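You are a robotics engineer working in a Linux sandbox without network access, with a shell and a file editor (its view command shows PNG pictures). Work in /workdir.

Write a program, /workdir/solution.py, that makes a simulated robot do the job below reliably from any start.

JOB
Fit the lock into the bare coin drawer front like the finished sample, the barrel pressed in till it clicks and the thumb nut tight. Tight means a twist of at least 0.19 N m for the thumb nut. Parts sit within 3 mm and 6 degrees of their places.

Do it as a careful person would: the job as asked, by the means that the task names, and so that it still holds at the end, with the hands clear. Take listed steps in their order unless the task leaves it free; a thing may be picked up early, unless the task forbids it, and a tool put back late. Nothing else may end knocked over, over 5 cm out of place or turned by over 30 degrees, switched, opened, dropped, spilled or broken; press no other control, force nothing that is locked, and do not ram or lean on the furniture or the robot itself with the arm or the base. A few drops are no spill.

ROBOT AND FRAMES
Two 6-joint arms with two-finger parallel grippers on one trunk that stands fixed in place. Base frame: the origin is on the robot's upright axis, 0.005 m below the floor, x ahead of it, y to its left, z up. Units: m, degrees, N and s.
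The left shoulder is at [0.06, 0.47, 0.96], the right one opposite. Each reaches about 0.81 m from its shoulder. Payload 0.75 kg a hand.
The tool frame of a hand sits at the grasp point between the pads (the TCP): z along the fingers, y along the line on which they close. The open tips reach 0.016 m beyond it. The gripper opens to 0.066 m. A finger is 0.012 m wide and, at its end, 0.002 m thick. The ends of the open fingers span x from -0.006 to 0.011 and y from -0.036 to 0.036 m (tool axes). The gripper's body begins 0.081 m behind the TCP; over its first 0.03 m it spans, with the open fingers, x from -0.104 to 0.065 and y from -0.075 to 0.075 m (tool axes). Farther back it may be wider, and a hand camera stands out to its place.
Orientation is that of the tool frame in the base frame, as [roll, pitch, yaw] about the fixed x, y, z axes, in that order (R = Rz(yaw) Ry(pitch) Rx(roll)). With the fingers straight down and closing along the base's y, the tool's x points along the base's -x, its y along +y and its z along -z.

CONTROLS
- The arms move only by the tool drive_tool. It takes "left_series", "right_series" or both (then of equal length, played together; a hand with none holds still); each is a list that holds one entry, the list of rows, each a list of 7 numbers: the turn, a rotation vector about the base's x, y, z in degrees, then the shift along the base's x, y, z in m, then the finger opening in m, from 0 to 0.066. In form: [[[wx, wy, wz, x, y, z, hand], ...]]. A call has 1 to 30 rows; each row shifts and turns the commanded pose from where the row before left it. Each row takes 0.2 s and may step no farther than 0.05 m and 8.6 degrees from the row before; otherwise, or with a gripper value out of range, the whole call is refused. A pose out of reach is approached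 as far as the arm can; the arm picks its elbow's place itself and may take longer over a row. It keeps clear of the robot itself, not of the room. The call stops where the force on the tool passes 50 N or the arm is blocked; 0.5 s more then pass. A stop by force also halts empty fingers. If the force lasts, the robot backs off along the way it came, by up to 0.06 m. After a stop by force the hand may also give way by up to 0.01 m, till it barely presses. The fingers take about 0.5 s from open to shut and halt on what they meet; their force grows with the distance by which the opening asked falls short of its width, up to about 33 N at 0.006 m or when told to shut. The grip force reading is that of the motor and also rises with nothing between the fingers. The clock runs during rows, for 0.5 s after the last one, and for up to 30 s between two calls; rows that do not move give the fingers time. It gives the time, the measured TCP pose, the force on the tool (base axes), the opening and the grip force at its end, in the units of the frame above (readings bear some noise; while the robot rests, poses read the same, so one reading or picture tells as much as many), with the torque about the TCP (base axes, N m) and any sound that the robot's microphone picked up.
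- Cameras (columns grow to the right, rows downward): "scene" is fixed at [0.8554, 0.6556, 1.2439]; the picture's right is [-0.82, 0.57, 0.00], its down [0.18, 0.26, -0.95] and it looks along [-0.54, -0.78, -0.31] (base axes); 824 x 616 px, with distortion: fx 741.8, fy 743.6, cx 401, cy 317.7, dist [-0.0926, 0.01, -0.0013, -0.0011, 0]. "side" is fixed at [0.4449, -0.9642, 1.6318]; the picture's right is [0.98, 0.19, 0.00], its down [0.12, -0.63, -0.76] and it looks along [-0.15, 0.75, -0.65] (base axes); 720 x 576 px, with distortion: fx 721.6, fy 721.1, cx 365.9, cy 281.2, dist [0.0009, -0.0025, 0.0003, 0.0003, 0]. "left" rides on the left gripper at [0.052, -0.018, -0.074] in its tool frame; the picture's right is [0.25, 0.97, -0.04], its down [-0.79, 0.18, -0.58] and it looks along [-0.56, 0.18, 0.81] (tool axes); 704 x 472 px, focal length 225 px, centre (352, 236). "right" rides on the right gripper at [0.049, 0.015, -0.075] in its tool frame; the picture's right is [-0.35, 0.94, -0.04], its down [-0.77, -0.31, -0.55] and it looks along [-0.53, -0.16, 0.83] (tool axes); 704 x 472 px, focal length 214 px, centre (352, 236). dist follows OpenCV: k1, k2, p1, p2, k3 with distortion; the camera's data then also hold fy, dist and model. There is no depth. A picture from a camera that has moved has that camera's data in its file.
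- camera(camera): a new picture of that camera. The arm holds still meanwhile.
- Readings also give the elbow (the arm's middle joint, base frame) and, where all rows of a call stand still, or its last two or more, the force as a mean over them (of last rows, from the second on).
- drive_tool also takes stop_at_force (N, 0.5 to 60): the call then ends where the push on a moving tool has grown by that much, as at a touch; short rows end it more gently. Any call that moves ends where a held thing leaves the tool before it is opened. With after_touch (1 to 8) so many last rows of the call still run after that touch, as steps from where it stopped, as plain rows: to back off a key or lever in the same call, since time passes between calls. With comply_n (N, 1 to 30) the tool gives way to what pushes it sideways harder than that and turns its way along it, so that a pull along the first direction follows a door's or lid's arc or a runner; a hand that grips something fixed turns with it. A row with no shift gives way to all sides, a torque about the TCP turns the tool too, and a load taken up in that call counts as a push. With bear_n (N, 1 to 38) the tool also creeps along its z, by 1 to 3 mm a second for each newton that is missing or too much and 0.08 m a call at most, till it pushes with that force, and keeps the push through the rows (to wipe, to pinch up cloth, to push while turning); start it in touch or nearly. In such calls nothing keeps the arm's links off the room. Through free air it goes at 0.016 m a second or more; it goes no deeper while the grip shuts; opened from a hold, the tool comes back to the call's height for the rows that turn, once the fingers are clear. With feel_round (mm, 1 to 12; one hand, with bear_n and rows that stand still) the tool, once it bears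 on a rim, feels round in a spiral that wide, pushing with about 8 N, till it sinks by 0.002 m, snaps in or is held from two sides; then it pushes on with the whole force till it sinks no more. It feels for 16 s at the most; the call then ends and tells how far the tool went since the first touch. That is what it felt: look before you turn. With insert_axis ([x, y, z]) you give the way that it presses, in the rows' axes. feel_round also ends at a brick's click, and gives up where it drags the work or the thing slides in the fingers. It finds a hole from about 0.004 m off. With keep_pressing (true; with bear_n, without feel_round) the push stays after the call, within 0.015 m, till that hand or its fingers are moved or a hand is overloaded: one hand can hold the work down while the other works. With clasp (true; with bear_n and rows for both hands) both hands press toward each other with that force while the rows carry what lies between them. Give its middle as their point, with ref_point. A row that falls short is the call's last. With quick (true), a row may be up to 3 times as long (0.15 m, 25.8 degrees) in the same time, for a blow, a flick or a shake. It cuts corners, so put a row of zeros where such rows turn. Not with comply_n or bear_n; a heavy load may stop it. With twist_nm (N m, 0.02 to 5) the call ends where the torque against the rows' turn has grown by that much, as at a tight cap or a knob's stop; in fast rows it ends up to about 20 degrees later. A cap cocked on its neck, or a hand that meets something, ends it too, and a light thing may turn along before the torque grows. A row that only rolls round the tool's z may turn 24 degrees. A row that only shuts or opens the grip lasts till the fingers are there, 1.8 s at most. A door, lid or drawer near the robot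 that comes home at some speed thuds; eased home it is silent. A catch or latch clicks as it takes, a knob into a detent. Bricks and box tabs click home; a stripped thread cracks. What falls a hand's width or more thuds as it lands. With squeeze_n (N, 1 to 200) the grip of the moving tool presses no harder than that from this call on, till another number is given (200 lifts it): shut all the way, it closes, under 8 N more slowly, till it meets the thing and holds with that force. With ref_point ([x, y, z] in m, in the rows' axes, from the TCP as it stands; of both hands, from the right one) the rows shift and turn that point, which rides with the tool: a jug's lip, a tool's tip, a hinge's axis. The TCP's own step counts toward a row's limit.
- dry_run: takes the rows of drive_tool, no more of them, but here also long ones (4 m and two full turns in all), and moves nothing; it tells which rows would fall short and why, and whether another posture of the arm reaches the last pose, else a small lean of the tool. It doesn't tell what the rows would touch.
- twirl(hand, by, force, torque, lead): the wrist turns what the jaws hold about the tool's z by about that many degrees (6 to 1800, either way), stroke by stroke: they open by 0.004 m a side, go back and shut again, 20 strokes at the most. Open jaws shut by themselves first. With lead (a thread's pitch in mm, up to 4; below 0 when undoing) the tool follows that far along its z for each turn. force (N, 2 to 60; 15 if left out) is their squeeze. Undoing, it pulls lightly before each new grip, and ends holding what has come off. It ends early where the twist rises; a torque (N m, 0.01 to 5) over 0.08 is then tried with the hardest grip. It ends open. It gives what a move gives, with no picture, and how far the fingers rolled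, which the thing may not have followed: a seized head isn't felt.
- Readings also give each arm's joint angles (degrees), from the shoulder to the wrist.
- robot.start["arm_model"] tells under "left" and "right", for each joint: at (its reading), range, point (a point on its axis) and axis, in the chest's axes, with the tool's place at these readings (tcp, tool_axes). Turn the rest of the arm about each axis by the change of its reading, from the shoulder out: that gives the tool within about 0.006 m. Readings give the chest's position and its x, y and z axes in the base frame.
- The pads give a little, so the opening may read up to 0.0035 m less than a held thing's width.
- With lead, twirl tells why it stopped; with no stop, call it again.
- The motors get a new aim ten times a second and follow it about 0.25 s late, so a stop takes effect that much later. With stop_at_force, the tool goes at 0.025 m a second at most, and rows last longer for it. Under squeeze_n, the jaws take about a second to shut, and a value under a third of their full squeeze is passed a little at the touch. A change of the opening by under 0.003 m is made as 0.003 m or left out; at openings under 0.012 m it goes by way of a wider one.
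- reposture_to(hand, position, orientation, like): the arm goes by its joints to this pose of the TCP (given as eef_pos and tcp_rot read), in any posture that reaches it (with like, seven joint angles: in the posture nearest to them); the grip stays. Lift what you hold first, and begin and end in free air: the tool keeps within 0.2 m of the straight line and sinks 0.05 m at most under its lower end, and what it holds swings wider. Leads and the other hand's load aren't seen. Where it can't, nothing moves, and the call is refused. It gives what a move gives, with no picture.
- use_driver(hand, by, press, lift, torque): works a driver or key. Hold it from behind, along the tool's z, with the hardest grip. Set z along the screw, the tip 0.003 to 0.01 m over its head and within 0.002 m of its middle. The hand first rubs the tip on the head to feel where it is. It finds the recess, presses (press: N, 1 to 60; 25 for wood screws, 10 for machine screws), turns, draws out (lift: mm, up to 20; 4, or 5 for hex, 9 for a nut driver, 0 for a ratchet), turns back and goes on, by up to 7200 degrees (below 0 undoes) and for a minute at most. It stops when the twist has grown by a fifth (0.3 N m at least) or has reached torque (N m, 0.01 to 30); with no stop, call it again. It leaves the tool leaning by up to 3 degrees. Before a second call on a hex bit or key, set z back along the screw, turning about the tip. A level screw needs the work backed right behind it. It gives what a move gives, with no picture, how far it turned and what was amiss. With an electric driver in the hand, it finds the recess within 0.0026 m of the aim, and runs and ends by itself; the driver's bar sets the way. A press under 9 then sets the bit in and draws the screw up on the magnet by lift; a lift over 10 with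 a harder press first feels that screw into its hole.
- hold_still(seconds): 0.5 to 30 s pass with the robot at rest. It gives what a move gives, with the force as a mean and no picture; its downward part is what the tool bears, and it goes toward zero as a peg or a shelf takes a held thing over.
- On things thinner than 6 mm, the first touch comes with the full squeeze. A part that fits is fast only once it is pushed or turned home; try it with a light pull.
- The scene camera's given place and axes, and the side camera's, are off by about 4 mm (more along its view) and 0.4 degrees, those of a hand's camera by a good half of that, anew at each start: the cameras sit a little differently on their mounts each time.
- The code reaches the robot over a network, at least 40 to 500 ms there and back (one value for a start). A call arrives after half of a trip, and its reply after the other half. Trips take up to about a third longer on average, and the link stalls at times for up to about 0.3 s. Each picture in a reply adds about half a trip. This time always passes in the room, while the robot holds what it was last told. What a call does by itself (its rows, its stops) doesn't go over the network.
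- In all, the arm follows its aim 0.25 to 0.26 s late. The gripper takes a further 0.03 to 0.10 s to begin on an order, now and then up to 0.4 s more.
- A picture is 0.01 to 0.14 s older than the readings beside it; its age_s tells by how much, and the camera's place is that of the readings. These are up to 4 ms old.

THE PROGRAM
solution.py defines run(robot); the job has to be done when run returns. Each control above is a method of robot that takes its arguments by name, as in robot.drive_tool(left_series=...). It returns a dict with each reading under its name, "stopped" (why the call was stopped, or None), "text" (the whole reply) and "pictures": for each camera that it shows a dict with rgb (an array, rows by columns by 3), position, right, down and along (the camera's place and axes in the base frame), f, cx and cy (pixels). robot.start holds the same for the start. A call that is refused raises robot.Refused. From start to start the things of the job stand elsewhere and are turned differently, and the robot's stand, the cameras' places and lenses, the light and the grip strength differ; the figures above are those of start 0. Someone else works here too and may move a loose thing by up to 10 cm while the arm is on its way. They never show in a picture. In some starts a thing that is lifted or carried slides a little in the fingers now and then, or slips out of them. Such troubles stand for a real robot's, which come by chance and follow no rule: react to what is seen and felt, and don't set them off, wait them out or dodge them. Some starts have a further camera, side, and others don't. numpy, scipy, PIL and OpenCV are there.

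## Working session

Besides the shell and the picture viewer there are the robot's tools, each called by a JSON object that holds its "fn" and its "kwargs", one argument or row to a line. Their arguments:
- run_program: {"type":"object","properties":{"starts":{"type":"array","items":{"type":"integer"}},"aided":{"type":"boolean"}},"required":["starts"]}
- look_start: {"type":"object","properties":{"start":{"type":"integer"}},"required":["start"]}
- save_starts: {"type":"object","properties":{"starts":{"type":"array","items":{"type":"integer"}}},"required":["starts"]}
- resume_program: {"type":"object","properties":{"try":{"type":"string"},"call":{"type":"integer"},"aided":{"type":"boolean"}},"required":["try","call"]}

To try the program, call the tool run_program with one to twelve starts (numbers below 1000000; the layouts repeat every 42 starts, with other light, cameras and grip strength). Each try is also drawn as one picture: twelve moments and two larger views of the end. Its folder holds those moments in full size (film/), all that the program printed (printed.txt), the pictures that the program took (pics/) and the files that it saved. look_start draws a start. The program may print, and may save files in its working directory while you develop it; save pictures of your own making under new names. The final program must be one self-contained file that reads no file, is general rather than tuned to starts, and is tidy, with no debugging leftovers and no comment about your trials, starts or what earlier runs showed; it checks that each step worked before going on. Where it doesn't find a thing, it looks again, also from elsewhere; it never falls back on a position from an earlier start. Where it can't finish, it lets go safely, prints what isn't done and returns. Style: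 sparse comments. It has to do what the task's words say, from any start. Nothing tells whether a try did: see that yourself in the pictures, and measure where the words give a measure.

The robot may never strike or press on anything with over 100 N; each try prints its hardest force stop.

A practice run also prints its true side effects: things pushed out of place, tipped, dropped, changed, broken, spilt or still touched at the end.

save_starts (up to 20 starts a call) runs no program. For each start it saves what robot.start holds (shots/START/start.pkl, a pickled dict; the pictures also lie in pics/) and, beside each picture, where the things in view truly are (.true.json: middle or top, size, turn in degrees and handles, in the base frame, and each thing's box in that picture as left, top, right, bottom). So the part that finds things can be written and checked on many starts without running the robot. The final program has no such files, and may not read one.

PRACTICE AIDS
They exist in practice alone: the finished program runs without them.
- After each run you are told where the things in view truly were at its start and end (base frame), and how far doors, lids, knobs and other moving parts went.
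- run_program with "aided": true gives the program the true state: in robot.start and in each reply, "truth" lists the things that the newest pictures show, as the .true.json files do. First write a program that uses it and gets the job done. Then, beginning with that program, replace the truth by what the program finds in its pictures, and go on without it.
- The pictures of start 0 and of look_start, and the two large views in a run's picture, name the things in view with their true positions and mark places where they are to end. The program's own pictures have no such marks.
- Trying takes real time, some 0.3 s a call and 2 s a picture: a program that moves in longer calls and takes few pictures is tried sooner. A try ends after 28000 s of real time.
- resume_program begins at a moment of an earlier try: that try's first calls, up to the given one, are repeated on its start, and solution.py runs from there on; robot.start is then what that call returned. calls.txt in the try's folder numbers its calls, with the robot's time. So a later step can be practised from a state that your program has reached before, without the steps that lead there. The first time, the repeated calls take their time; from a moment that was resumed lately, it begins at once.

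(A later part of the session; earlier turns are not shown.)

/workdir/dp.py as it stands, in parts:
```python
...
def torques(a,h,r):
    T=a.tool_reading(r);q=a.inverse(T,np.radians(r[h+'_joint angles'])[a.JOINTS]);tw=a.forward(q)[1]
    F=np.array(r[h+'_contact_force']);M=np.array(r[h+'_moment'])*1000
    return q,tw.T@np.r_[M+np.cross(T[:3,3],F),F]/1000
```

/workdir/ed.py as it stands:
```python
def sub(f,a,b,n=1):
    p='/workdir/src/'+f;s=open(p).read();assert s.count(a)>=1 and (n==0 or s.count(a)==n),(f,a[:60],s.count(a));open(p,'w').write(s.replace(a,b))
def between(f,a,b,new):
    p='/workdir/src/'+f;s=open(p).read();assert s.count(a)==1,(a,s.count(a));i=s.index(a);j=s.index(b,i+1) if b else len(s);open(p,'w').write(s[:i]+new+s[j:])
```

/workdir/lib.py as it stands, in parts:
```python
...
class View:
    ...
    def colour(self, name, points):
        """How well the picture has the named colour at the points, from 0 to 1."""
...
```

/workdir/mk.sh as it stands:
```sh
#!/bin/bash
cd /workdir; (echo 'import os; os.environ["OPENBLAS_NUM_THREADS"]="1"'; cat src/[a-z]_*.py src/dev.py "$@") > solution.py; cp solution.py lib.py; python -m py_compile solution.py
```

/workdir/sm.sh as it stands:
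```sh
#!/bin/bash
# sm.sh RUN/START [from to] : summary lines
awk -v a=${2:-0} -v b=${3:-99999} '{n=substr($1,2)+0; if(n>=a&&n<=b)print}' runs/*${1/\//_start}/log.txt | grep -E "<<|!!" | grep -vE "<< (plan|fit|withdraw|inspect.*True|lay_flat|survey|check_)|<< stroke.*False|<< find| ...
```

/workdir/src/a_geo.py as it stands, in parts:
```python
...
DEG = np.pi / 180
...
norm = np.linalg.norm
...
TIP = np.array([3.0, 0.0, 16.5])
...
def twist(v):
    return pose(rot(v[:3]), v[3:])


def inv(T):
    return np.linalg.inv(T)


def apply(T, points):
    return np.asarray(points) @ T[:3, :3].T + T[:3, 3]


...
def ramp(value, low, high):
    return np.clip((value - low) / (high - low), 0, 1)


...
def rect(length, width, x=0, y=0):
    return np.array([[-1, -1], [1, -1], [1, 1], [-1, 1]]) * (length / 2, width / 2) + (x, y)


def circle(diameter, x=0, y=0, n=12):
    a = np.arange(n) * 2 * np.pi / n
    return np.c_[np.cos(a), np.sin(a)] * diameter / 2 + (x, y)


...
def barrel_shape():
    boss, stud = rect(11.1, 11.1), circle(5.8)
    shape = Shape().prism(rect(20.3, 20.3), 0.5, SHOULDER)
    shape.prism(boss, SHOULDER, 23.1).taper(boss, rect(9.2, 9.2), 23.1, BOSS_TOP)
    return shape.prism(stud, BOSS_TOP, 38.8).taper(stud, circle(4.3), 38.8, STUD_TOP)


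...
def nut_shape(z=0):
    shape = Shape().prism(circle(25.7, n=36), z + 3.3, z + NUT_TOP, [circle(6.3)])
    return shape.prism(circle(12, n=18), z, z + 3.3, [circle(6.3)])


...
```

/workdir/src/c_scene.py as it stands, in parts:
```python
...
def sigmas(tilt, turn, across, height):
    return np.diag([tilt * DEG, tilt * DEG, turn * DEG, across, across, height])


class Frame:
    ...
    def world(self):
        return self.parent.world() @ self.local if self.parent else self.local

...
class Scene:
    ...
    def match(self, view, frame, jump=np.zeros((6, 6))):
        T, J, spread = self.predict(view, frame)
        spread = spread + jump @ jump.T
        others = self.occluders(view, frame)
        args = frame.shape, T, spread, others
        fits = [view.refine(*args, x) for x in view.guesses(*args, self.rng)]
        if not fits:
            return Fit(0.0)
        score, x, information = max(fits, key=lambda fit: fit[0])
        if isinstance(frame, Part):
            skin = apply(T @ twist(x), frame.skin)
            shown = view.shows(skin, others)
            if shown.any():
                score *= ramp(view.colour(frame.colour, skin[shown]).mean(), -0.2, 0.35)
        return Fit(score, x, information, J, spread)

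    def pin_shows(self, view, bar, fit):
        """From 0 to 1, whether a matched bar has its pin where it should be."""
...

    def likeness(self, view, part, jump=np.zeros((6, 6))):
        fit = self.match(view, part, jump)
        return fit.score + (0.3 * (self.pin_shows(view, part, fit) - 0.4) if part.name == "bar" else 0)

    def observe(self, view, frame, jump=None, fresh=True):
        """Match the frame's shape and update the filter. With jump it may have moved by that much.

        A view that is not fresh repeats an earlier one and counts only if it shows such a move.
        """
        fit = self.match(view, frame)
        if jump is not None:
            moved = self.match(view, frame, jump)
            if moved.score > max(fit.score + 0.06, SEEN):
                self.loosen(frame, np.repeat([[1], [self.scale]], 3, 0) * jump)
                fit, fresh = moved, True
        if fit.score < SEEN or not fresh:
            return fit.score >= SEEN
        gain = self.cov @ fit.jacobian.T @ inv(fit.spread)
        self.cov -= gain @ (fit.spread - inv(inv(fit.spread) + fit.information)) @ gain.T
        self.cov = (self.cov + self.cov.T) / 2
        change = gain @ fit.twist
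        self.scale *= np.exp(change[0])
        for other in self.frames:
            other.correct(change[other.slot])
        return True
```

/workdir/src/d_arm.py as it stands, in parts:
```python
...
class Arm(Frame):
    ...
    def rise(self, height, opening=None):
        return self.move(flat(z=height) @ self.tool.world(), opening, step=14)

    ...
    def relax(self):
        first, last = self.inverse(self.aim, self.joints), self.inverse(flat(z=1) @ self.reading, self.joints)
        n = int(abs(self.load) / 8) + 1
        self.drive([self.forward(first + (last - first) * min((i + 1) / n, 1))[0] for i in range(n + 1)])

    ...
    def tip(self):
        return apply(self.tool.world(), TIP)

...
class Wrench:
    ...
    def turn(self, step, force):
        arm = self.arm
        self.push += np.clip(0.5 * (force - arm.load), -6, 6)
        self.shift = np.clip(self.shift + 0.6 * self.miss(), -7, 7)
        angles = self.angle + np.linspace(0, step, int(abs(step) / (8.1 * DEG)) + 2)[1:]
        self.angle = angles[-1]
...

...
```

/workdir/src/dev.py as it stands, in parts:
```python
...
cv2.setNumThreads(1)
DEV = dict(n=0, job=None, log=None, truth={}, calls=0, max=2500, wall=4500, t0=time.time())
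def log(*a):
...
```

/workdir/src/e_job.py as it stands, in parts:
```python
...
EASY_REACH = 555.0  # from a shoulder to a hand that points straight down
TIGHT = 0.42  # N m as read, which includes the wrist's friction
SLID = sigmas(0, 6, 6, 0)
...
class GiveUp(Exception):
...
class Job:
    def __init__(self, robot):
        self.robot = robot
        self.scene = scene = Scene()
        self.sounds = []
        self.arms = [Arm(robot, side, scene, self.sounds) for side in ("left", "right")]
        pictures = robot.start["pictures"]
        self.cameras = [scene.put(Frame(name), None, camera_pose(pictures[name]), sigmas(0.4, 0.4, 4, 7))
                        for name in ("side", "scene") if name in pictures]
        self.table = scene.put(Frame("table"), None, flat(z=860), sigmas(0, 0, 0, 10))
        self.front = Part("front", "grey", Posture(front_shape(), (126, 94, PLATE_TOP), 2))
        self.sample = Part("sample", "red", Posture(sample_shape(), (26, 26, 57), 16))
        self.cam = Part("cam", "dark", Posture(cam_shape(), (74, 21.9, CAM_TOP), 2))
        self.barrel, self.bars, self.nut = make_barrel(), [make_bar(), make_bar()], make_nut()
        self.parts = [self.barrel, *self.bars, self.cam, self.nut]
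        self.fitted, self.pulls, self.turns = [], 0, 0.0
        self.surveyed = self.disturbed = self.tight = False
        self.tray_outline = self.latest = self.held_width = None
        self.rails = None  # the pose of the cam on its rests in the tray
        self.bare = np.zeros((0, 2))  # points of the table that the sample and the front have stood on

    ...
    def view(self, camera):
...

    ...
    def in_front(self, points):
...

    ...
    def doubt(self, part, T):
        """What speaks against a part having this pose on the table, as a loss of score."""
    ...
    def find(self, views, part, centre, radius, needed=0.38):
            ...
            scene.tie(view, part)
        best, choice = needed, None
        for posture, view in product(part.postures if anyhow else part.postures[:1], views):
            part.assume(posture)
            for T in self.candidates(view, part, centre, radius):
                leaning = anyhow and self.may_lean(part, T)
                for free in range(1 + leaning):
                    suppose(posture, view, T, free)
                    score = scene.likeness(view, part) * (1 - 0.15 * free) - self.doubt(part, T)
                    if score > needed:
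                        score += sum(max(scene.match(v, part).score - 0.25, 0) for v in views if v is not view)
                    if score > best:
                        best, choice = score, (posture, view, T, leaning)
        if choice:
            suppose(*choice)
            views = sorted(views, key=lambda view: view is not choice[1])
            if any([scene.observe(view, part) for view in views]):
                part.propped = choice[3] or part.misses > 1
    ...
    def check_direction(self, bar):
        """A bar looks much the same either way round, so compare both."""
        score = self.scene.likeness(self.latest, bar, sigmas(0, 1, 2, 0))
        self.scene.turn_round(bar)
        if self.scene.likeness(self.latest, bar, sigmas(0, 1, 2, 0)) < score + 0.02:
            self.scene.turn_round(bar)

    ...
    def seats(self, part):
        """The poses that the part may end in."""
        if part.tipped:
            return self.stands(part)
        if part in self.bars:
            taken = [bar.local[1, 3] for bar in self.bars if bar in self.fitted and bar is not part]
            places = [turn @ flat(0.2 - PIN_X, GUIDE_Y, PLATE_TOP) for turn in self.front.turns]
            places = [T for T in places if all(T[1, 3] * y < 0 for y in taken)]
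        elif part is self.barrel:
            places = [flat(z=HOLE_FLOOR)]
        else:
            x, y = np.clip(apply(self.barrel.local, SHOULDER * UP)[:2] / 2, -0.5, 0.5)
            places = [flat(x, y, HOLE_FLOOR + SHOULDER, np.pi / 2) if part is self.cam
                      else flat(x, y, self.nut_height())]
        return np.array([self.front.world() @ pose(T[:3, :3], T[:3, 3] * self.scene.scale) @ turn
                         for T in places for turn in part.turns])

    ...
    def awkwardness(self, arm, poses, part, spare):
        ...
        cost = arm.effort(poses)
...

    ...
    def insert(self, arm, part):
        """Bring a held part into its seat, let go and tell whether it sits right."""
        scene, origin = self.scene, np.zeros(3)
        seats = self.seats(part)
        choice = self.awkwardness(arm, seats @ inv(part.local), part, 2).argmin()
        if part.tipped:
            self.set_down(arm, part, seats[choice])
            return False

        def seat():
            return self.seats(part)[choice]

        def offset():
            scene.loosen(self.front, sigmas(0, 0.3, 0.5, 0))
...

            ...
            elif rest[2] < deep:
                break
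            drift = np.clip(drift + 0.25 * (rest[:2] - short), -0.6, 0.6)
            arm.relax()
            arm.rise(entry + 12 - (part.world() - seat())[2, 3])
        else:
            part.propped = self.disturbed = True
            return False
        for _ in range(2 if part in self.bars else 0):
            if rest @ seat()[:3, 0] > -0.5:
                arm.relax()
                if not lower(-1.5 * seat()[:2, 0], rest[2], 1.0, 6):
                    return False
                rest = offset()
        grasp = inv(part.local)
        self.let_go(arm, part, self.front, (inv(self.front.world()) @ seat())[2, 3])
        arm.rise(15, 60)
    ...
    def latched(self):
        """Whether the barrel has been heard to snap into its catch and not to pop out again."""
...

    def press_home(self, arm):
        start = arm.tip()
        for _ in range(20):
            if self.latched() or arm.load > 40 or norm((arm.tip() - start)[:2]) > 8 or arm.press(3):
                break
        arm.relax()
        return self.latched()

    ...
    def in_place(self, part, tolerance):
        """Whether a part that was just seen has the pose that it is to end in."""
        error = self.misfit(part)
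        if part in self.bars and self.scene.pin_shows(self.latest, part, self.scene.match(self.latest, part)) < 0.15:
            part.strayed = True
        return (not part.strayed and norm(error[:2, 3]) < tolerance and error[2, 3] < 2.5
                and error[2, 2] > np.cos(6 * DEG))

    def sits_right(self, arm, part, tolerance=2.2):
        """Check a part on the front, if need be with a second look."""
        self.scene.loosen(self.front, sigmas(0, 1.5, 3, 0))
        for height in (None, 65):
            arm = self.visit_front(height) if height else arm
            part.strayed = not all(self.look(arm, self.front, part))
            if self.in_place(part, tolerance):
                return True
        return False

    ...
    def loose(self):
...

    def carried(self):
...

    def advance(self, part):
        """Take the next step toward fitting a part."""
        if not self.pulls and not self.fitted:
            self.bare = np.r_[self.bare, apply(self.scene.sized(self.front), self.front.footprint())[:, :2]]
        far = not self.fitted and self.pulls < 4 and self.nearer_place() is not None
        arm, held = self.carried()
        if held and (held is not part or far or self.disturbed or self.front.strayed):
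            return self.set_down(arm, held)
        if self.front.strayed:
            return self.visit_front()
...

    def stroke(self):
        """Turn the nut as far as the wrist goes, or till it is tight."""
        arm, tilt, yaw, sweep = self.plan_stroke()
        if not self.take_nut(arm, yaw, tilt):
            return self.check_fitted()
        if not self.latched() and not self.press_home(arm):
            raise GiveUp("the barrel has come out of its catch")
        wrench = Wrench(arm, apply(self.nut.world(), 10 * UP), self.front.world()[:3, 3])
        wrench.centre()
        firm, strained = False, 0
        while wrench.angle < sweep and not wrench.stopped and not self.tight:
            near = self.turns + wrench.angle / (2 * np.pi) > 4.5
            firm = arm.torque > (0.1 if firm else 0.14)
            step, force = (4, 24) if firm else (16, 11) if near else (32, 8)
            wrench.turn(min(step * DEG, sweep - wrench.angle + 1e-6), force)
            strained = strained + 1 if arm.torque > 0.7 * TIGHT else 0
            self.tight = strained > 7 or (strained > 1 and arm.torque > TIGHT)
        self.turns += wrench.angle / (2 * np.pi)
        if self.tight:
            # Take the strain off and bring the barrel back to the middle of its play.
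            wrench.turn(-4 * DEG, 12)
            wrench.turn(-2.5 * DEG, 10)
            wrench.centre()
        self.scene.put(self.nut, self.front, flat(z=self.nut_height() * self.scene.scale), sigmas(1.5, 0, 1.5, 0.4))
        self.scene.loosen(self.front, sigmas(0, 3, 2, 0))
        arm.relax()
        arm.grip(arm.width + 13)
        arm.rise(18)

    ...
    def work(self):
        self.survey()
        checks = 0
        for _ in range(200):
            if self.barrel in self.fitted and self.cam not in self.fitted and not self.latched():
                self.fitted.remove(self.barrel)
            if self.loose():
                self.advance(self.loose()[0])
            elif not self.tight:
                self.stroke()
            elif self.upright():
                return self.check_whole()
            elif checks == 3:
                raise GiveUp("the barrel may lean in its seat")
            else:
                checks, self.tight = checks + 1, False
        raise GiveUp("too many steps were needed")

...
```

```bash
cd /workdir && cat > e1.py <<'E'
from ed import *
sub('a_geo.py','rect(20.3, 20.3)','rect(19.95, 19.95)')
sub('a_geo.py','circle(25.7, n=36)','circle(25.2, n=36)')
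sub('c_scene.py','''                score *= ramp(view.colour(frame.colour, skin[shown]).mean(), -0.2, 0.35)
''','''                share = view.colour(frame.colour, skin[shown]).mean()
                telling = frame.colour in ("brass", "red") and (frame.strayed or frame.tipped)
                score *= ramp(share, -0.2, 0.35) + 0.35 * telling * ramp(share, 0.4, 0.8)
''')
between('c_scene.py','    def likeness(','    def observe(','''    def likeness(self, view, part, jump=np.zeros((6, 6))):
        """How much the picture looks like the part, and the local pose at which it does."""
        fit = self.match(view, part, jump)
        pin = 0.3 * (self.pin_shows(view, part, fit) - 0.4) if part.name == "bar" else 0
        return fit.score + pin, part.local if fit.twist is None else part.local @ twist(fit.twist)

''')
sub('e_job.py','''                    score = scene.likeness(view, part) * (1 - 0.15 * free) - self.doubt(part, T)
''','''                    score, fitted = scene.likeness(view, part)
                    score = score * (1 - 0.15 * free) - self.doubt(part, fitted)
''')
sub('e_job.py','''        score = self.scene.likeness(self.latest, bar, sigmas(0, 1, 2, 0))
''','''        score, _ = self.scene.likeness(self.latest, bar, sigmas(0, 1, 2, 0))
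''')
sub('e_job.py','sigmas(0, 1, 2, 0)) < score + 0.02','sigmas(0, 1, 2, 0))[0] < score + 0.02')
# insert
sub('e_job.py','''        scene, origin = self.scene, np.zeros(3)
        seats = self.seats(part)
        choice = self.awkwardness(arm, seats @ inv(part.local), part, 2).argmin()
''','''        scene, origin, grasp = self.scene, np.zeros(3), inv(part.local)
        seats = self.seats(part)
        choice = self.awkwardness(arm, seats @ grasp, part, 2).argmin()
''')
between('e_job.py','''            if part is self.barrel:
                centred =''','''        for _ in range(2 if part in self.bars''','''            if part is self.barrel and (self.latched() or rest[2] < deep or norm(rest[:2]) < 0.4 * attempt):
                if self.press_home(arm):
                    break
                rest = offset()
            if rest[2] < deep and part.world()[2, 2] > np.cos(8 * DEG):
                break
            drift = np.clip(drift + 0.25 * (rest[:2] - short), -0.6, 0.6)
            arm.relax()
            arm.rise(entry + 12 - (part.world() - seat())[2, 3])
            if attempt == 4 or norm(apply(part.local @ grasp, TIP) - TIP) > 6:
                part.propped = self.disturbed = True
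                return False
''')
sub('e_job.py','norm((arm.tip() - start)[:2]) > 8 or','abs(arm.tip() - start).max() > 7.5 or')
between('e_job.py','''        return (not part.strayed and norm(error[:2, 3])''','''    def sits_right''','''        across, height, tilt = (0.7, 1.5, 3.5) if part in self.bars and self.cam not in self.fitted else (1, 2.5, 6)
        return (not part.strayed and norm(error[:2, 3] / (1, across)) < tolerance and error[2, 3] < height
                and error[2, 2] > np.cos(tilt * DEG))

''')
sub('e_job.py','''    def advance(self, part):
''','''    def next_part(self):
        """The first loose part; of the two bars, one that is in the hand or in the way on the front."""
        alike = [part for part in self.loose() if part.name == self.loose()[0].name]
        return max(alike, key=lambda part: (part is self.carried()[1], self.in_front(part.world()[:3, 3]) > -30))

    def advance(self, part):
''')
sub('e_job.py','self.advance(self.loose()[0])','self.advance(self.next_part())')
between('e_job.py','''        firm, strained = False, 0
''','''        self.turns += wrench.angle''','''        firm = False
        for _ in range(150):
            if wrench.angle >= sweep or wrench.stopped or self.tight or arm.width < self.held_width - 1.5:
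                break
            near = self.turns + wrench.angle / (2 * np.pi) > 4.5
            firm = arm.torque > (0.1 if firm else 0.14)
            # Only the push on the nut keeps the front from turning along.
            step, force = (4, 24 if self.strained() < 8 else 33) if firm else (16, 11) if near else (32, 8)
            wrench.turn(min(step * DEG, sweep - wrench.angle + 1e-6), force)
            self.torques.append(arm.torque)
            high = sorted([0] * 6 + self.torques[-10:], reverse=True)
            self.tight = ((high[0] > 1.4 * TIGHT and high[1] > TIGHT) or high[5] > TIGHT
                          or (self.strained() > 25 and high[4] > 0.85 * TIGHT))
''')
sub('e_job.py','TIGHT = 0.42  # N m as read, which includes the wrist\'s friction','TIGHT = 0.3  # N m as read, with the wrist\'s friction and noise')
sub('e_job.py','''    def stroke(self):
''','''    def strained(self):
        return sum(torque > 0.6 * TIGHT for torque in self.torques)

    def stroke(self):
''')
sub('e_job.py','self.fitted, self.pulls, self.turns = [], 0, 0.0','self.fitted, self.torques, self.pulls, self.turns = [], [], 0, 0.0')
sub('e_job.py','''            elif not self.tight:
                self.stroke()
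''','''            elif not self.tight:
                if self.turns > 14 or self.strained() > 90:
                    raise GiveUp("the nut does not come tight")
                self.stroke()
''')
sub('e_job.py','checks, self.tight = checks + 1, False','checks, self.tight, self.torques = checks + 1, False, []')
E
python e1.py && ./mk.sh && python fake.py 14 5 2>&1 | tail -5 && python t17.py 028/17 26:0 217:0 226:0 247:0 2>&1 | tail; grep -h -E "stroke/(turn|grip)|reach_for/grip" runs/028_start{4,9,16}/log.txt | grep -oE "(turn|grip).* w[0-9.]+" | sed -E 's/ t.* w/ /' | tail -150 | tr '\n' ' ' | sed 's/turn //g'
```

```text
The lock is fitted and its nut is tight.
14 438 3s Rp Ri Rp Ri Rp Ri Rp Ri Rp Ri ~x8
The lock is fitted and its nut is tight.
5 573 5s D[465. 116.]-17 Rp12 Rs12 Lp6 Li6 Rp12 Rs12 Lp12 Li12 Rp20 Rs20 Lp12 Li12 Rp12 Rs12 Lp12 Li12 Rp6 Rs6 Lp12 Li12 ~x8
26 barrel True 1 tilt0 [ 0.3 -0.4  0.0] 0.55 0.5s
217 barrel True 1 tilt0 [-1.2  0.7 -0.0] 0.43 0.7s
226 barrel True 1 tilt0 [-1.5  1.2  1.6] 0.43 0.6s
247 barrel True 1 tilt0 [ 0.1  0.0 -0.3] 0.44 0.9s
24.4 24.4 24.4 24.4 24.4 24.4 24.4 24.4 24.4 24.4 24.4 24.4 24.4 24.4 24.4 24.4 24.4 24.4 24.4 24.2 24.2 24.2 24.2 24.2 24.2 23.9 23.7 23.0 22.8 22.8 22.8 22.8 22.8 22.8 22.8 22.8 22.8 22.8 22.8 22.8 22.8 22.8 22.8 22.8 22.8 22.8 22.8 22.8 22.8 grip 35.9 grip 17.8 grip 17.8 grip 10.5 grip 10.5 grip 10.5 grip 19.7 grip 19.7 grip 23.5 grip 23.5 grip 23.8 23.8 23.8 23.8 23.8 23.8 23.8 23.8 23.8 23.8 23.8 grip 36.7 grip 22.7 22.7 22.7 22.7 22.7 22.7 22.7 22.7 22.7 22.7 22.7 grip 35.9 grip 23.0 23.0 23.0 23.0 23.0 23.0 23.0 23.0 23.0 23.0 23.0 grip 35.9 grip 23.5 23.5 23.5 23.5 23.5 23.5 23.5 23.5 23.5 23.5 23.5 grip 36.5 grip 24.0 24.0 24.0 24.0 24.0 24.0 24.0 24.0 24.0 24.0 24.0 grip 37.0 grip 24.3 24.3 24.3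 24.3 24.3 24.3 24.3 24.3 24.3 24.3 24.3 24.3 24.3 24.3 24.3 24.3 24.3 24.3 24.3 24.3 24.3 24.3 grip 37.5 grip 24.3 24.3 24.3 24.3 24.3 24.3 24.3 grip 37.3 
```

```bash
cd /workdir && sed -i 's/max=2500, wall=4500/max=2200, wall=6000/' src/dev.py && ./mk.sh && python fake.py 14 2>&1 | tail -2
```

```text
The lock is fitted and its nut is tight.
14 438 3s Rp Ri Rp Ri Rp Ri Rp Ri Rp Ri ~x8
```

{"fn": "run_program", "kwargs": {
  "starts": [1,6,12,17,21,22,24,26,28,29,30,35],
  "aided": true
}}

```text
start 1: the program ran to its end; ended at 1196 s after 880 calls; force stops 0; side effects: none; picture: runs/029_start1/film.png
truly, at the start (base frame, m): bare coin drawer front middle [0.465, 0.091, 0.862], turned -76.0 degrees; locking bar middle [0.38, -0.088, 0.868], turned -111.0 degrees; locking bar middle [0.422, -0.085, 0.868], turned -104.0 degrees; lock cam middle [0.4, -0.228, 0.868], turned 77.0 degrees; lock barrel middle [0.429, -0.152, 0.877], turned 37.0 degrees; thumb nut middle [0.374, -0.154, 0.865], turned -155.0 degrees; green parts tray middle [0.403, -0.14, 0.861], turned -93.0 degrees; lock sample middle [0.448, 0.329, 0.882], turned -98.0 degrees; laundry token middle [0.604, -0.128, 0.859], turned 89.0 degrees; laundry token middle [0.608, -0.072, 0.859], turned 94.0 degrees; laundry token middle [0.616, -0.1, 0.859], turned -125.0 degrees; room key card middle [0.626, 0.201, 0.854], turned -118.0 degrees; laundry token middle [0.641, -0.137, 0.859], turned -56.0 degrees; dollar coin middle [0.622, -0.035, 0.859], turned 109.0 degrees; quarter coin middle [0.638, -0.069, 0.859], turned 125.0 degrees; room key card middle [0.625, 0.294, 0.854], turned -149.0 degrees
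truly, at the end (base frame, m): bare coin drawer front middle [0.448, 0.105, 0.862], turned -77.0 degrees; locking bar middle [0.482, 0.081, 0.876], turned -77.0 degrees; locking bar middle [0.416, 0.13, 0.876], turned 103.0 degrees; lock cam middle [0.448, 0.105, 0.88], turned -79.0 degrees; lock barrel middle [0.448, 0.105, 0.878], turned -170.0 degrees; thumb nut middle [0.449, 0.105, 0.89], turned 41.0 degrees; lock sample middle [0.448, 0.329, 0.882], turned -98.0 degrees; green parts tray middle [0.403, -0.14, 0.861], turned -93.0 degrees; room key card middle [0.625, 0.294, 0.854], turned -149.0 degrees; room key card middle [0.626, 0.201, 0.854], turned -118.0 degrees
The lock is fitted and its nut is tight.

start 6: the program ran to its end; ended at 1031 s after 784 calls; force stops 0; side effects: none; picture: runs/029_start6/film.png
truly, at the start (base frame, m): bare coin drawer front middle [0.405, 0.135, 0.877], turned -68.0 degrees; locking bar middle [0.419, -0.038, 0.882], turned -155.0 degrees; locking bar middle [0.476, -0.025, 0.882], turned 107.0 degrees; lock cam middle [0.442, -0.17, 0.882], turned -84.0 degrees; lock barrel middle [0.448, -0.107, 0.892], turned 107.0 degrees; thumb nut middle [0.407, -0.095, 0.879], turned -143.0 degrees; lock sample middle [0.376, 0.352, 0.896], turned -110.0 degrees; green parts tray middle [0.438, -0.088, 0.875], turned -87.0 degrees; room key card middle [0.519, 0.239, 0.869], turned -28.0 degrees; room key card middle [0.522, 0.349, 0.869], turned -97.0 degrees; dollar coin middle [0.604, 0.076, 0.873], turned 127.0 degrees; laundry token middle [0.608, 0.109, 0.873], turned -176.0 degrees; laundry token middle [0.6, 0.038, 0.873], turned 112.0 degrees; laundry token middle [0.616, 0.015, 0.873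], turned -107.0 degrees; quarter coin middle [0.629, 0.049, 0.873], turned 142.0 degrees; quarter coin middle [0.637, 0.111, 0.873], turned 104.0 degrees
truly, at the end (base frame, m): bare coin drawer front middle [0.41, 0.142, 0.877], turned -74.0 degrees; locking bar middle [0.445, 0.119, 0.89], turned -74.0 degrees; locking bar middle [0.376, 0.164, 0.89], turned 106.0 degrees; lock cam middle [0.41, 0.142, 0.894], turned 105.0 degrees; lock barrel middle [0.41, 0.142, 0.892], turned -75.0 degrees; thumb nut middle [0.411, 0.142, 0.904], turned 124.0 degrees; lock sample middle [0.376, 0.352, 0.896], turned -110.0 degrees; room key card middle [0.522, 0.349, 0.869], turned -97.0 degrees; room key card middle [0.519, 0.239, 0.869], turned -28.0 degrees; green parts tray middle [0.436, -0.088, 0.875], turned -86.0 degrees; dosing cup middle [0.633, 0.397, 0.902], turned 72.0 degrees; lint brush middle [0.667, 0.26, 0.886], turned 134.0 degrees
The lock is fitted and its nut is tight.

start 12: the program ran to its end; ended at 901 s after 687 calls; force stops 0; side effects: none; picture: runs/029_start12/film.png
truly, at the start (base frame, m): bare coin drawer front middle [0.428, 0.15, 0.873], turned -95.0 degrees; locking bar middle [0.402, -0.051, 0.879], turned -51.0 degrees; locking bar middle [0.452, -0.11, 0.879], turned -103.0 degrees; lock cam middle [0.372, -0.226, 0.88], turned 88.0 degrees; lock barrel middle [0.407, -0.188, 0.888], turned 3.0 degrees; thumb nut middle [0.336, -0.146, 0.876], turned 41.0 degrees; green parts tray middle [0.4, -0.14, 0.872], turned -105.0 degrees; lock sample middle [0.413, 0.358, 0.891], turned -77.0 degrees; laundry token middle [0.574, -0.086, 0.87], turned 97.0 degrees; dollar coin middle [0.579, 0.003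, 0.87], turned 117.0 degrees; laundry token middle [0.569, -0.033, 0.87], turned 102.0 degrees; laundry token middle [0.589, 0.035, 0.87], turned 174.0 degrees; laundry token middle [0.582, -0.058, 0.87], turned -117.0 degrees; quarter coin middle [0.6, -0.027, 0.87], turned 133.0 degrees; quarter coin middle [0.613, 0.002, 0.87], turned 10.0 degrees; quarter coin middle [0.62, 0.032, 0.87], turned 95.0 degrees
truly, at the end (base frame, m): bare coin drawer front middle [0.426, 0.152, 0.873], turned -112.0 degrees; locking bar middle [0.439, 0.115, 0.886], turned -112.0 degrees; locking bar middle [0.414, 0.189, 0.886], turned 69.0 degrees; lock cam middle [0.426, 0.152, 0.89], turned -114.0 degrees; lock barrel middle [0.426, 0.152, 0.888], turned 66.0 degrees; thumb nut middle [0.426, 0.151, 0.899], turned 46.0 degrees; lock sample middle [0.413, 0.358, 0.891], turned -77.0 degrees; green parts tray middle [0.399, -0.146, 0.872], turned -105.0 degrees; room key card middle [0.626, 0.354, 0.866], turned -120.0 degrees; room key card middle [0.621, 0.219, 0.866], turned -64.0 degrees; dosing cup middle [0.699, 0.371, 0.9], turned 48.0 degrees
The lock is fitted and its nut is tight.

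start 17: the program ran to its end; ended at 1037 s after 810 calls; force stops 0; side effects: none; picture: runs/029_start17/film.png
truly, at the start (base frame, m): 
truly, at the end (base frame, m): 
Stopped: the barrel was not found. Still to do: fit the barrel, fit the cam, fit the nut, tighten the nut and check the lock

start 21: the program ran to its end; ended at 1262 s after 1094 calls; force stops 0; side effects: none; picture: runs/029_start21/film.png
truly, at the start (base frame, m): bare coin drawer front middle [0.44, 0.048, 0.868], turned -99.0 degrees; locking bar middle [0.381, -0.127, 0.875], turned 94.0 degrees; locking bar middle [0.453, -0.106, 0.875], turned 68.0 degrees; lock cam middle [0.448, -0.259, 0.875], turned 107.0 degrees; lock barrel middle [0.451, -0.181, 0.884], turned -43.0 degrees; thumb nut middle [0.396, -0.201, 0.871], turned -18.0 degrees; green parts tray middle [0.442, -0.175, 0.867], turned -87.0 degrees; lock sample middle [0.476, 0.268, 0.888], turned -70.0 degrees; laundry token middle [0.605, -0.135, 0.865], turned 88.0 degrees; laundry token middle [0.618, -0.106, 0.865], turned -126.0 degrees; laundry token middle [0.61, -0.076, 0.865], turned 93.0 degrees; laundry token middle [0.644, -0.146, 0.865], turned -57.0 degrees; quarter coin middle [0.671, -0.164, 0.865], turned -169.0 degrees; quarter coin middle [0.642, -0.074, 0.865], turned 123.0 degrees; dollar coin middle [0.659, -0.099, 0.865], turned -94.0 degrees; dollar coin middle [0.626, -0.037, 0.865], turned 108.0 degrees
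truly, at the end (base frame, m): bare coin drawer front middle [0.419, 0.076, 0.868], turned -104.0 degrees; locking bar middle [0.438, 0.039, 0.882], turned -104.0 degrees; locking bar middle [0.4, 0.113, 0.882], turned 77.0 degrees; lock cam middle [0.419, 0.076, 0.886], turned -103.0 degrees; lock barrel middle [0.419, 0.076, 0.884], turned -15.0 degrees; thumb nut middle [0.419, 0.076, 0.896], turned -85.0 degrees; lock sample middle [0.476, 0.268, 0.888], turned -70.0 degrees; green parts tray middle [0.442, -0.175, 0.867], turned -87.0 degrees; room key card middle [0.608, 0.326, 0.86], turned -94.0 degrees; room key card middle [0.609, 0.151, 0.86], turned -73.0 degrees
The lock is fitted and its nut is tight.

start 22: the program ran to its end; ended at 777 s after 676 calls; force stops 0; side effects: none; picture: runs/029_start22/film.png
truly, at the start (base frame, m): bare coin drawer front middle [0.389, 0.155, 0.873], turned -82.0 degrees; locking bar middle [0.417, -0.071, 0.879], turned -71.0 degrees; locking bar middle [0.485, -0.042, 0.879], turned 156.0 degrees; lock cam middle [0.461, -0.207, 0.88], turned -104.0 degrees; lock barrel middle [0.474, -0.151, 0.888], turned 21.0 degrees; thumb nut middle [0.408, -0.147, 0.875], turned -129.0 degrees; lock sample middle [0.384, 0.356, 0.891], turned -94.0 degrees; room key card middle [0.622, 0.266, 0.865], turned -115.0 degrees; green parts tray middle [0.456, -0.121, 0.872], turned -85.0 degrees; room key card middle [0.573, 0.394, 0.865], turned -116.0 degrees; laundry token middle [0.631, 0.072, 0.869], turned 179.0 degrees; dollar coin middle [0.624, 0.039, 0.869], turned 122.0 degrees; laundry token middle [0.617, 0.001, 0.869], turned 107.0 degrees; quarter coin middle [0.66, 0.072, 0.869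], turned 100.0 degrees; quarter coin middle [0.656, 0.041, 0.869], turned 15.0 degrees; quarter coin middle [0.647, 0.01, 0.869], turned 137.0 degrees
truly, at the end (base frame, m): bare coin drawer front middle [0.379, 0.167, 0.873], turned -86.0 degrees; locking bar middle [0.407, 0.138, 0.886], turned -86.0 degrees; locking bar middle [0.351, 0.195, 0.886], turned 94.0 degrees; lock cam middle [0.38, 0.167, 0.89], turned -87.0 degrees; lock barrel middle [0.379, 0.167, 0.888], turned 92.0 degrees; thumb nut middle [0.379, 0.166, 0.899], turned -22.0 degrees; lock sample middle [0.384, 0.356, 0.891], turned -94.0 degrees; room key card middle [0.573, 0.394, 0.865], turned -116.0 degrees; green parts tray middle [0.458, -0.116, 0.872], turned -85.0 degrees; room key card middle [0.622, 0.266, 0.865], turned -115.0 degrees; dosing cup middle [0.686, 0.365, 0.899], turned 122.0 degrees
The lock is fitted and its nut is tight.

start 24: the program ran to its end; ended at 1051 s after 924 calls; force stops 0; side effects: none; picture: runs/029_start24/film.png
truly, at the start (base frame, m): bare coin drawer front middle [0.439, 0.191, 0.863], turned -77.0 degrees; locking bar middle [0.434, 0.029, 0.869], turned 64.0 degrees; locking bar middle [0.49, -0.031, 0.869], turned -16.0 degrees; lock cam middle [0.444, -0.148, 0.869], turned 59.0 degrees; lock barrel middle [0.463, -0.092, 0.878], turned -43.0 degrees; thumb nut middle [0.41, -0.062, 0.865], turned -13.0 degrees; lock sample middle [0.41, 0.434, 0.881], turned -62.0 degrees; room key card middle [0.589, 0.277, 0.855], turned -76.0 degrees; laundry token middle [0.629, 0.142, 0.86], turned 177.0 degrees; dollar coin middle [0.621, 0.111, 0.86], turned 120.0 degrees; room key card middle [0.595, 0.4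, 0.855], turned -119.0 degrees; laundry token middle [0.613, 0.075, 0.86], turned 105.0 degrees; green parts tray middle [0.453, -0.061, 0.862], turned -98.0 degrees; quarter coin middle [0.659, 0.14, 0.86], turned 98.0 degrees; quarter coin middle [0.653, 0.111, 0.86], turned 12.0 degrees; quarter coin middle [0.643, 0.082, 0.86], turned 135.0 degrees
truly, at the end (base frame, m): bare coin drawer front middle [0.442, 0.204, 0.863], turned -91.0 degrees; locking bar middle [0.418, 0.234, 0.876], turned 88.0 degrees; locking bar middle [0.467, 0.173, 0.876], turned -91.0 degrees; lock cam middle [0.442, 0.203, 0.88], turned 89.0 degrees; lock barrel middle [0.442, 0.204, 0.877], turned 178.0 degrees; thumb nut middle [0.442, 0.203, 0.889], turned 121.0 degrees; lock sample middle [0.41, 0.434, 0.881], turned -62.0 degrees; room key card middle [0.595, 0.4, 0.855], turned -119.0 degrees; room key card middle [0.589, 0.277, 0.855], turned -76.0 degrees; green parts tray middle [0.455, -0.061, 0.862], turned -99.0 degrees
The lock is fitted and its nut is tight.

start 26: the program ran to its end; ended at 2832 s after 1925 calls; force stops 0; side effects: none; picture: runs/029_start26/film.png
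truly, at the start (base frame, m): bare coin drawer front middle [0.433, 0.145, 0.872], turned -108.0 degrees; locking bar middle [0.389, -0.036, 0.878], turned 142.0 degrees; locking bar middle [0.432, -0.001, 0.878], turned 128.0 degrees; lock cam middle [0.395, -0.161, 0.879], turned 75.0 degrees; lock barrel middle [0.431, -0.099, 0.888], turned -177.0 degrees; thumb nut middle [0.343, -0.105, 0.875], turned 175.0 degrees; green parts tray middle [0.406, -0.076, 0.871], turned -94.0 degrees; lock sample middle [0.403, 0.362, 0.892], turned -89.0 degrees; room key card middle [0.547, 0.227, 0.864], turned -26.0 degrees; laundry token middle [0.594, 0.059, 0.869], turned -172.0 degrees; dollar coin middle [0.592, 0.027, 0.869], turned 131.0 degrees; quarter coin middle [0.624, 0.063, 0.869], turned 109.0 degrees; laundry token middle [0.591, -0.01, 0.869], turned 116.0 degrees; quarter coin middle [0.624, 0.034, 0.869], turned 24.0 degrees; laundry token middle [0.608, -0.058, 0.869], turned 110.0 degrees; room key card middle [0.557, 0.4, 0.864], turned -87.0 degrees
truly, at the end (base frame, m): bare coin drawer front middle [0.419, 0.159, 0.872], turned -109.0 degrees; locking bar middle [0.404, 0.198, 0.886], turned 71.0 degrees; locking bar middle [0.435, 0.119, 0.886], turned -109.0 degrees; lock cam middle [0.355, 0.012, 0.89], turned 67.0 degrees; lock barrel middle [0.355, 0.013, 0.888], turned 156.0 degrees; thumb nut middle [0.355, 0.013, 0.908], turned -163.0 degrees; lock sample middle [0.403, 0.362, 0.892], turned -89.0 degrees; room key card middle [0.559, 0.388, 0.864], turned -86.0 degrees; room key card middle [0.547, 0.227, 0.864], turned -26.0 degrees; green parts tray middle [0.415, -0.068, 0.871], turned -95.0 degrees
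truly, parts that move: folding board right flap turns from 0 (shut) to 160 (open) degrees: -0 at the start, -0 to -0 on the way, -0 at the end; folding board left flap turns from 0 (shut) to 160 (open) degrees: -0 at the start, -0 to -0 on the way, -0 at the end
Stopped: the barrel would not go into its place. Still to do: fit the barrel, fit the cam, fit the nut, tighten the nut and check the lock

start 28: the program ran to its end; ended at 877 s after 751 calls; force stops 0; side effects: none; picture: runs/029_start28/film.png
truly, at the start (base frame, m): bare coin drawer front middle [0.493, 0.133, 0.859], turned -85.0 degrees; locking bar middle [0.469, -0.042, 0.865], turned -138.0 degrees; locking bar middle [0.528, -0.07, 0.865], turned 39.0 degrees; lock cam middle [0.494, -0.181, 0.866], turned -94.0 degrees; lock barrel middle [0.518, -0.13, 0.875], turned 96.0 degrees; thumb nut middle [0.443, -0.121, 0.862], turned 166.0 degrees; lock sample middle [0.474, 0.3, 0.878], turned -79.0 degrees; green parts tray middle [0.507, -0.106, 0.858], turned -98.0 degrees; room key card middle [0.641, 0.23, 0.852], turned -92.0 degrees; laundry token middle [0.686, 0.062, 0.856], turned -177.0 degrees; dollar coin middle [0.681, 0.028, 0.856], turned 126.0 degrees; laundry token middle [0.677, -0.012, 0.856], turned 111.0 degrees
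truly, at the end (base frame, m): bare coin drawer front middle [0.494, 0.137, 0.859], turned -79.0 degrees; locking bar middle [0.462, 0.161, 0.873], turned 102.0 degrees; locking bar middle [0.525, 0.112, 0.873], turned -79.0 degrees; lock cam middle [0.493, 0.136, 0.877], turned -80.0 degrees; lock barrel middle [0.494, 0.136, 0.874], turned -171.0 degrees; thumb nut middle [0.494, 0.136, 0.887], turned -160.0 degrees; lock sample middle [0.474, 0.3, 0.878], turned -79.0 degrees; green parts tray middle [0.507, -0.106, 0.858], turned -98.0 degrees; room key card middle [0.641, 0.23, 0.852], turned -92.0 degrees
The lock is fitted and its nut is tight.

start 29: the program ran to its end; ended at 1005 s after 730 calls; force stops 0; side effects: none; picture: runs/029_start29/film.png
truly, at the start (base frame, m): bare coin drawer front middle [0.477, 0.181, 0.866], turned -104.0 degrees; locking bar middle [0.405, 0.022, 0.872], turned -133.0 degrees; locking bar middle [0.478, 0.027, 0.872], turned 86.0 degrees; lock cam middle [0.449, -0.121, 0.874], turned 95.0 degrees; lock barrel middle [0.478, -0.073, 0.881], turned -140.0 degrees; thumb nut middle [0.426, -0.031, 0.869], turned -32.0 degrees; green parts tray middle [0.453, -0.04, 0.866], turned -91.0 degrees; lock sample middle [0.423, 0.432, 0.884], turned -120.0 degrees; laundry token middle [0.62, 0.009, 0.863], turned 96.0 degrees; room key card middle [0.603, 0.31, 0.859], turned -119.0 degrees; laundry token middle [0.616, 0.064, 0.863], turned 102.0 degrees; laundry token middle [0.628, 0.038, 0.863], turned -117.0 degrees; dollar coin middle [0.626, 0.103, 0.863], turned 117.0 degrees; laundry token middle [0.636, 0.136, 0.863], turned 174.0 degrees; laundry token middle [0.657, 0.004, 0.863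], turned -49.0 degrees
truly, at the end (base frame, m): 
The lock is fitted and its nut is tight.

start 30: the program ran to its end; ended at 1206 s after 883 calls; force stops 0; side effects: none; picture: runs/029_start30/film.png
truly, at the start (base frame, m): bare coin drawer front middle [0.446, 0.17, 0.866], turned -102.0 degrees; locking bar middle [0.407, -0.029, 0.872], turned 86.0 degrees; locking bar middle [0.466, -0.014, 0.872], turned -12.0 degrees; lock cam middle [0.447, -0.165, 0.873], turned 105.0 degrees; lock barrel middle [0.479, -0.09, 0.881], turned 20.0 degrees; thumb nut middle [0.4, -0.107, 0.869], turned -109.0 degrees; lock sample middle [0.418, 0.359, 0.885], turned -85.0 degrees; room key card middle [0.58, 0.325, 0.859], turned -147.0 degrees; room key card middle [0.607, 0.231, 0.859], turned 157.0 degrees; green parts tray middle [0.453, -0.083, 0.865], turned -94.0 degrees; laundry token middle [0.628, 0.069, 0.863], turned -178.0 degrees; dollar coin middle [0.623, 0.036, 0.863], turned 125.0 degrees
truly, at the end (base frame, m): bare coin drawer front middle [0.447, 0.179, 0.866], turned -136.0 degrees; locking bar middle [0.45, 0.218, 0.879], turned 44.0 degrees; locking bar middle [0.443, 0.14, 0.879], turned -136.0 degrees; lock cam middle [0.446, 0.179, 0.883], turned -135.0 degrees; lock barrel middle [0.447, 0.179, 0.881], turned 44.0 degrees; thumb nut middle [0.447, 0.179, 0.892], turned 173.0 degrees; lock sample middle [0.418, 0.359, 0.885], turned -85.0 degrees; room key card middle [0.58, 0.325, 0.859], turned -147.0 degrees; green parts tray middle [0.453, -0.083, 0.865], turned -94.0 degrees; room key card middle [0.607, 0.231, 0.859], turned 157.0 degrees
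The lock is fitted and its nut is tight.

start 35: the program ran to its end; ended at 818 s after 591 calls; force stops 0; side effects: none; picture: runs/029_start35/film.png
truly, at the start (base frame, m): bare coin drawer front middle [0.461, -0.007, 0.874], turned -71.0 degrees; locking bar middle [0.408, -0.219, 0.88], turned 86.0 degrees; locking bar middle [0.455, -0.25, 0.88], turned -125.0 degrees; lock cam middle [0.414, -0.376, 0.88], turned 53.0 degrees; lock barrel middle [0.471, -0.315, 0.889], turned 110.0 degrees; thumb nut middle [0.418, -0.308, 0.876], turned 153.0 degrees; green parts tray middle [0.431, -0.303, 0.872], turned -102.0 degrees; laundry token middle [0.628, -0.249, 0.871], turned 95.0 degrees; lock sample middle [0.518, 0.227, 0.893], turned -75.0 degrees; laundry token middle [0.625, -0.192, 0.871], turned 101.0 degrees; laundry token middle [0.636, -0.219, 0.871], turned -118.0 degrees; dollar coin middle [0.636, -0.153, 0.871], turned 116.0 degrees; quarter coin middle [0.654, -0.186, 0.871], turned 131.0 degrees; laundry token middle [0.665, -0.254, 0.871], turned -50.0 degrees; laundry token middle [0.646, -0.119, 0.871], turned 173.0 degrees; coin tray middle [0.665, -0.186, 0.873], turned 85.0 degrees
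truly, at the end (base frame, m): bare coin drawer front middle [0.398, -0.061, 0.874], turned -72.0 degrees; locking bar middle [0.363, -0.041, 0.887], turned 108.0 degrees; locking bar middle [0.431, -0.082, 0.887], turned -72.0 degrees; lock cam middle [0.412, -0.218, 0.891], turned 90.0 degrees; lock barrel middle [0.413, -0.218, 0.889], turned 89.0 degrees; thumb nut middle [0.413, -0.218, 0.908], turned 150.0 degrees; green parts tray middle [0.431, -0.303, 0.872], turned -102.0 degrees; lock sample middle [0.518, 0.227, 0.893], turned -75.0 degrees; laundry token middle [0.628, -0.249, 0.871], turned 95.0 degrees; laundry token middle [0.636, -0.219, 0.871], turned -118.0 degrees; laundry token middle [0.625, -0.192, 0.871], turned 101.0 degrees
Stopped: no arm can bring the barrel to its place. Still to do: fit the barrel, fit the cam, fit the nut, tighten the nut and check the lock
```

```bash
cd /workdir && ./sm.sh 029/35; echo; ./sm.sh 029/17; echo; N=70 ./sm.sh 029/26
```

```text
#36 draw_near [402.4 -59.4] -20 #49 pick R barrel #89 insert R barrel [-0.1 0.2 4.5 -0.1 0.0 89.9] #108 pick R bar #139 insert R bar [30.5 26.7 11.9 -0.0 -0.0 -0.1] #154 pick R bar #193 insert R bar [-31.3 -26.7 11.9 0.0 -0.0 179.5] #211 pick R cam #240 insert R cam [-0.1 0.3 23.9 0.0 -0.0 90.0] #258 pick R nut #289 insert R nut False [0.8 -1.0 39.0 0.5 1.0 90.1] #304 rise/move !! None ['heard: pop'] #304 pick R nut #381 insert R nut False [1.1 -0.9 39.5 0.2 0.8 90.0] #397 rise/move !! None ['heard: pop'] #397 pick R nut #506 insert R nut False [407.6 -56.7 916.8] -49 PROP1 #514 down R nut #518 search nut [416.5 -220.6 870.3] -91 TIPPED1 TRUE 413,-218,901 y150 t0 #527 pick R barrel False #533 inspect barrel False [419.9 -206.3 871.2] -119 TIPPED1 PROP8 #552 inspect barrel False [643.4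 -148.3 865.6] -128 #562 inspect barrel False [419.6 -208.8 870.2] -120 TIPPED1 PROP6 #569 inspect barrel False [419.8 -205.9 871.2] -120 TIPPED1 PROP10 #588 search barrel [648.4 -147.9 865.6] 84 TIPPED1 TRUE 413,-218,869 y89 t0 

#22 pick R barrel #32 down R barrel #50 pick L barrel #76 insert L barrel [-0.9 1.0 6.6 -0.0 2.2 2.0] #93 pick R bar #105 down R bar #124 pick L bar #165 insert L bar [-31.4 -26.7 12.0 -0.0 -0.0 179.6] #181 pick R bar #190 down R bar #206 pick L bar #234 insert L bar [30.5 27.2 11.9 -0.0 0.0 0.4] #254 pick R cam #263 down R cam #279 pick L cam #320 insert L cam [-0.4 -0.3 23.7 0.0 -0.0 90.2] #331 pick R nut False #336 search nut [434.8 -227.5 861.1] 0 TRUE 434,-218,864 y77 t0 #352 pick R nut #361 down R nut #377 pick L nut #415 insert L nut False [1.0 1.0 40.1 1.4 1.5 -44.9] #433 pick L nut #528 insert L nut False [1.0 1.6 39.6 0.4 0.8 -68.2] #547 rise/move !! None ['heard: pop'] #547 pick L nut #659 insert L nut False [376.5 90.8 912.3] -142 PROP0 #667 down L nut #677 inspect nut False [335.2 -1.6 883.9] 2 PROP2 #683 inspect nut False [357.3 1.7 857.2] -77 TIPPED1 #703 inspect nut False [331.9 -4.5 857.2] -73 #712 inspect nut False [332.2 -16.3 857.0] 19 TIPPED1 #722 inspect nut False [334.2 -3.8 876.8] 22 PROP3 #729 search nut [345.6 -2.3 857.1] 148 TIPPED1 TRUE 330,8,894 y90 t0 #739 pick L barrel False #745 inspect barrel False [341.9 16.1 855.8] -122 TIPPED1 PROP17 #771 inspect barrel False [367.2 55.9 889.9] -144 PROP28 #778 inspect barrel False [344.2 18.1 857.0] -120 TIPPED1 PROP14 #796 inspect barrel False [587.9 -102.3 857.0] 34 TIPPED1 #807 inspect barrel False [355.6 36.2 870.4] -32 TIPPED1 PROP12 

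#29 pick R barrel #41 down R barrel #57 pick L barrel #89 insert L barrel [0.4 0.2 4.6 0.1 -0.0 89.6] #104 pick L bar #179 insert L bar [30.8 27.7 11.9 0.0 -0.1 0.2] #199 pick L bar #243 insert L bar [-30.1 -26.7 11.8 -0.0 -0.1 179.8] #266 pick R cam #275 down R cam #290 pick L cam #334 insert L cam [0.5 0.7 23.9 0.0 0.1 90.4] #350 pick R nut #361 down R nut #384 pick L nut #417 insert L nut False [0.7 1.6 39.1 -0.2 -0.1 -89.7] #436 pick L nut #493 insert L nut False [0.0 1.7 39.1 -2.0 1.2 -89.7] #509 pick L nut #543 insert L nut False [0.4 1.2 39.6 -1.3 1.0 -112.5] #560 pick L nut #598 insert L nut False [0.5 1.3 39.1 -0.7 -0.7 157.1] #617 pick L nut #674 insert L nut False [0.4 1.7 39.1 0.7 -0.6 89.9] #693 pick L nut #769 insert L nut False [0.3 1.5 39.1 -1.0 -0.3 157.9] #787 pick L nut #816 insert L nut False [0.6 1.3 39.2 -0.1 -1.5 112.5] #833 rise/move !! None ['heard: pop'] #833 pick L nut #973 insert L nut False [427.6 154.2 921.9] 115 PROP2 #981 down L nut #987 inspect nut False [343.9 17.0 873.7] 0 PROP2 #995 inspect nut False [393.4 -8.3 870.3] -20 TIPPED1 #1018 inspect nut False [340.7 -69.6 870.3] -23 #1023 search nut [357.2 13.9 870.2] -23 TRUE 355,13,900 y-163 t0 #1032 inspect front False [422.9 159.1 865.1] 70 #1055 inspect front False [422.7 158.7 865.2] 70 #1059 search front [426.6 153.7 865.0] 70 TRUE 419,159,863 y-109 t0 #1067 pick L barrel False #1073 inspect barrel False [380.0 109.4 904.8] -102 TIPPED1 PROP8 #1078 inspect barrel False [581.8 36.3 865.1] 96 TIPPED1 #1083 inspect barrel False [262.6 131.6 865.0] 133 TIPPED1 #1088 inspect barrel False [551.4 361.2 865.0] 11 TIPPED1 #1095 inspect barrel False [547.2 412.1 865.0] -74 TIPPED1 #1100 inspect barrel False [598.2 -51.8 865.0] -109 #1111 inspect barrel False [273.2 -68.5 865.0] -180 TIPPED1 #1118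 inspect barrel False [360.3 26.9 869.1] -146 PROP19 #1126 inspect barrel False [600.9 -20.0 864.9] -96 TIPPED1 #1134 search barrel [551.8 364.2 865.1] 3 TIPPED1 TRUE 355,13,868 y156 t0 #1155 pick L barrel False #1170 inspect barrel False [547.1 367.6 865.0] 3 TIPPED1 #1181 inspect barrel False [573.0 355.5 865.0] 93 TIPPED1 #1192 inspect barrel False [375.6 109.4 902.2] 129 PROP20 #1197 search barrel [549.0 364.5 865.0] 2 TIPPED1 TRUE 355,13,868 y156 t0 #1215 pick L barrel False #1232 search barrel [569.8 430.4 865.3] -87 TIPPED1 PROP0 TRUE 355,13,868 y156 t0 #1250 pick L barrel False #1255 inspect barrel False [568.7 430.2 865.2] -88 TIPPED1 PROP0 #1265 search barrel [540.4 427.3 865.3] -87 TIPPED1 PROP0 TRUE 355,13,868 y156 t0 #1284 pick L barrel False #1295 inspect barrel False [536.5 425.7 865.3] 3 TIPPED1 PROP0 #1306 inspect barrel False [569.6 356.0 865.2] -177 TIPPED1 PROP0 #1320 search barrel [567.2 423.8 865.2] 92 TIPPED1 PROP0 TRUE 355,13,868 y156 t0 #1339 pick L barrel False #1344 inspect barrel False [540.3 369.9 865.3] 93 TIPPED1 PROP0 #1350 search barrel [564.5 422.4 865.2] -88 TIPPED1 PROP0 TRUE 355,13,868 y156 t0 #1371 pick L barrel False #1376 search barrel [532.1 421.4 865.2] -87 TIPPED1 PROP0 TRUE 355,13,868 y156 t0 #1391 pick L barrel False 
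```

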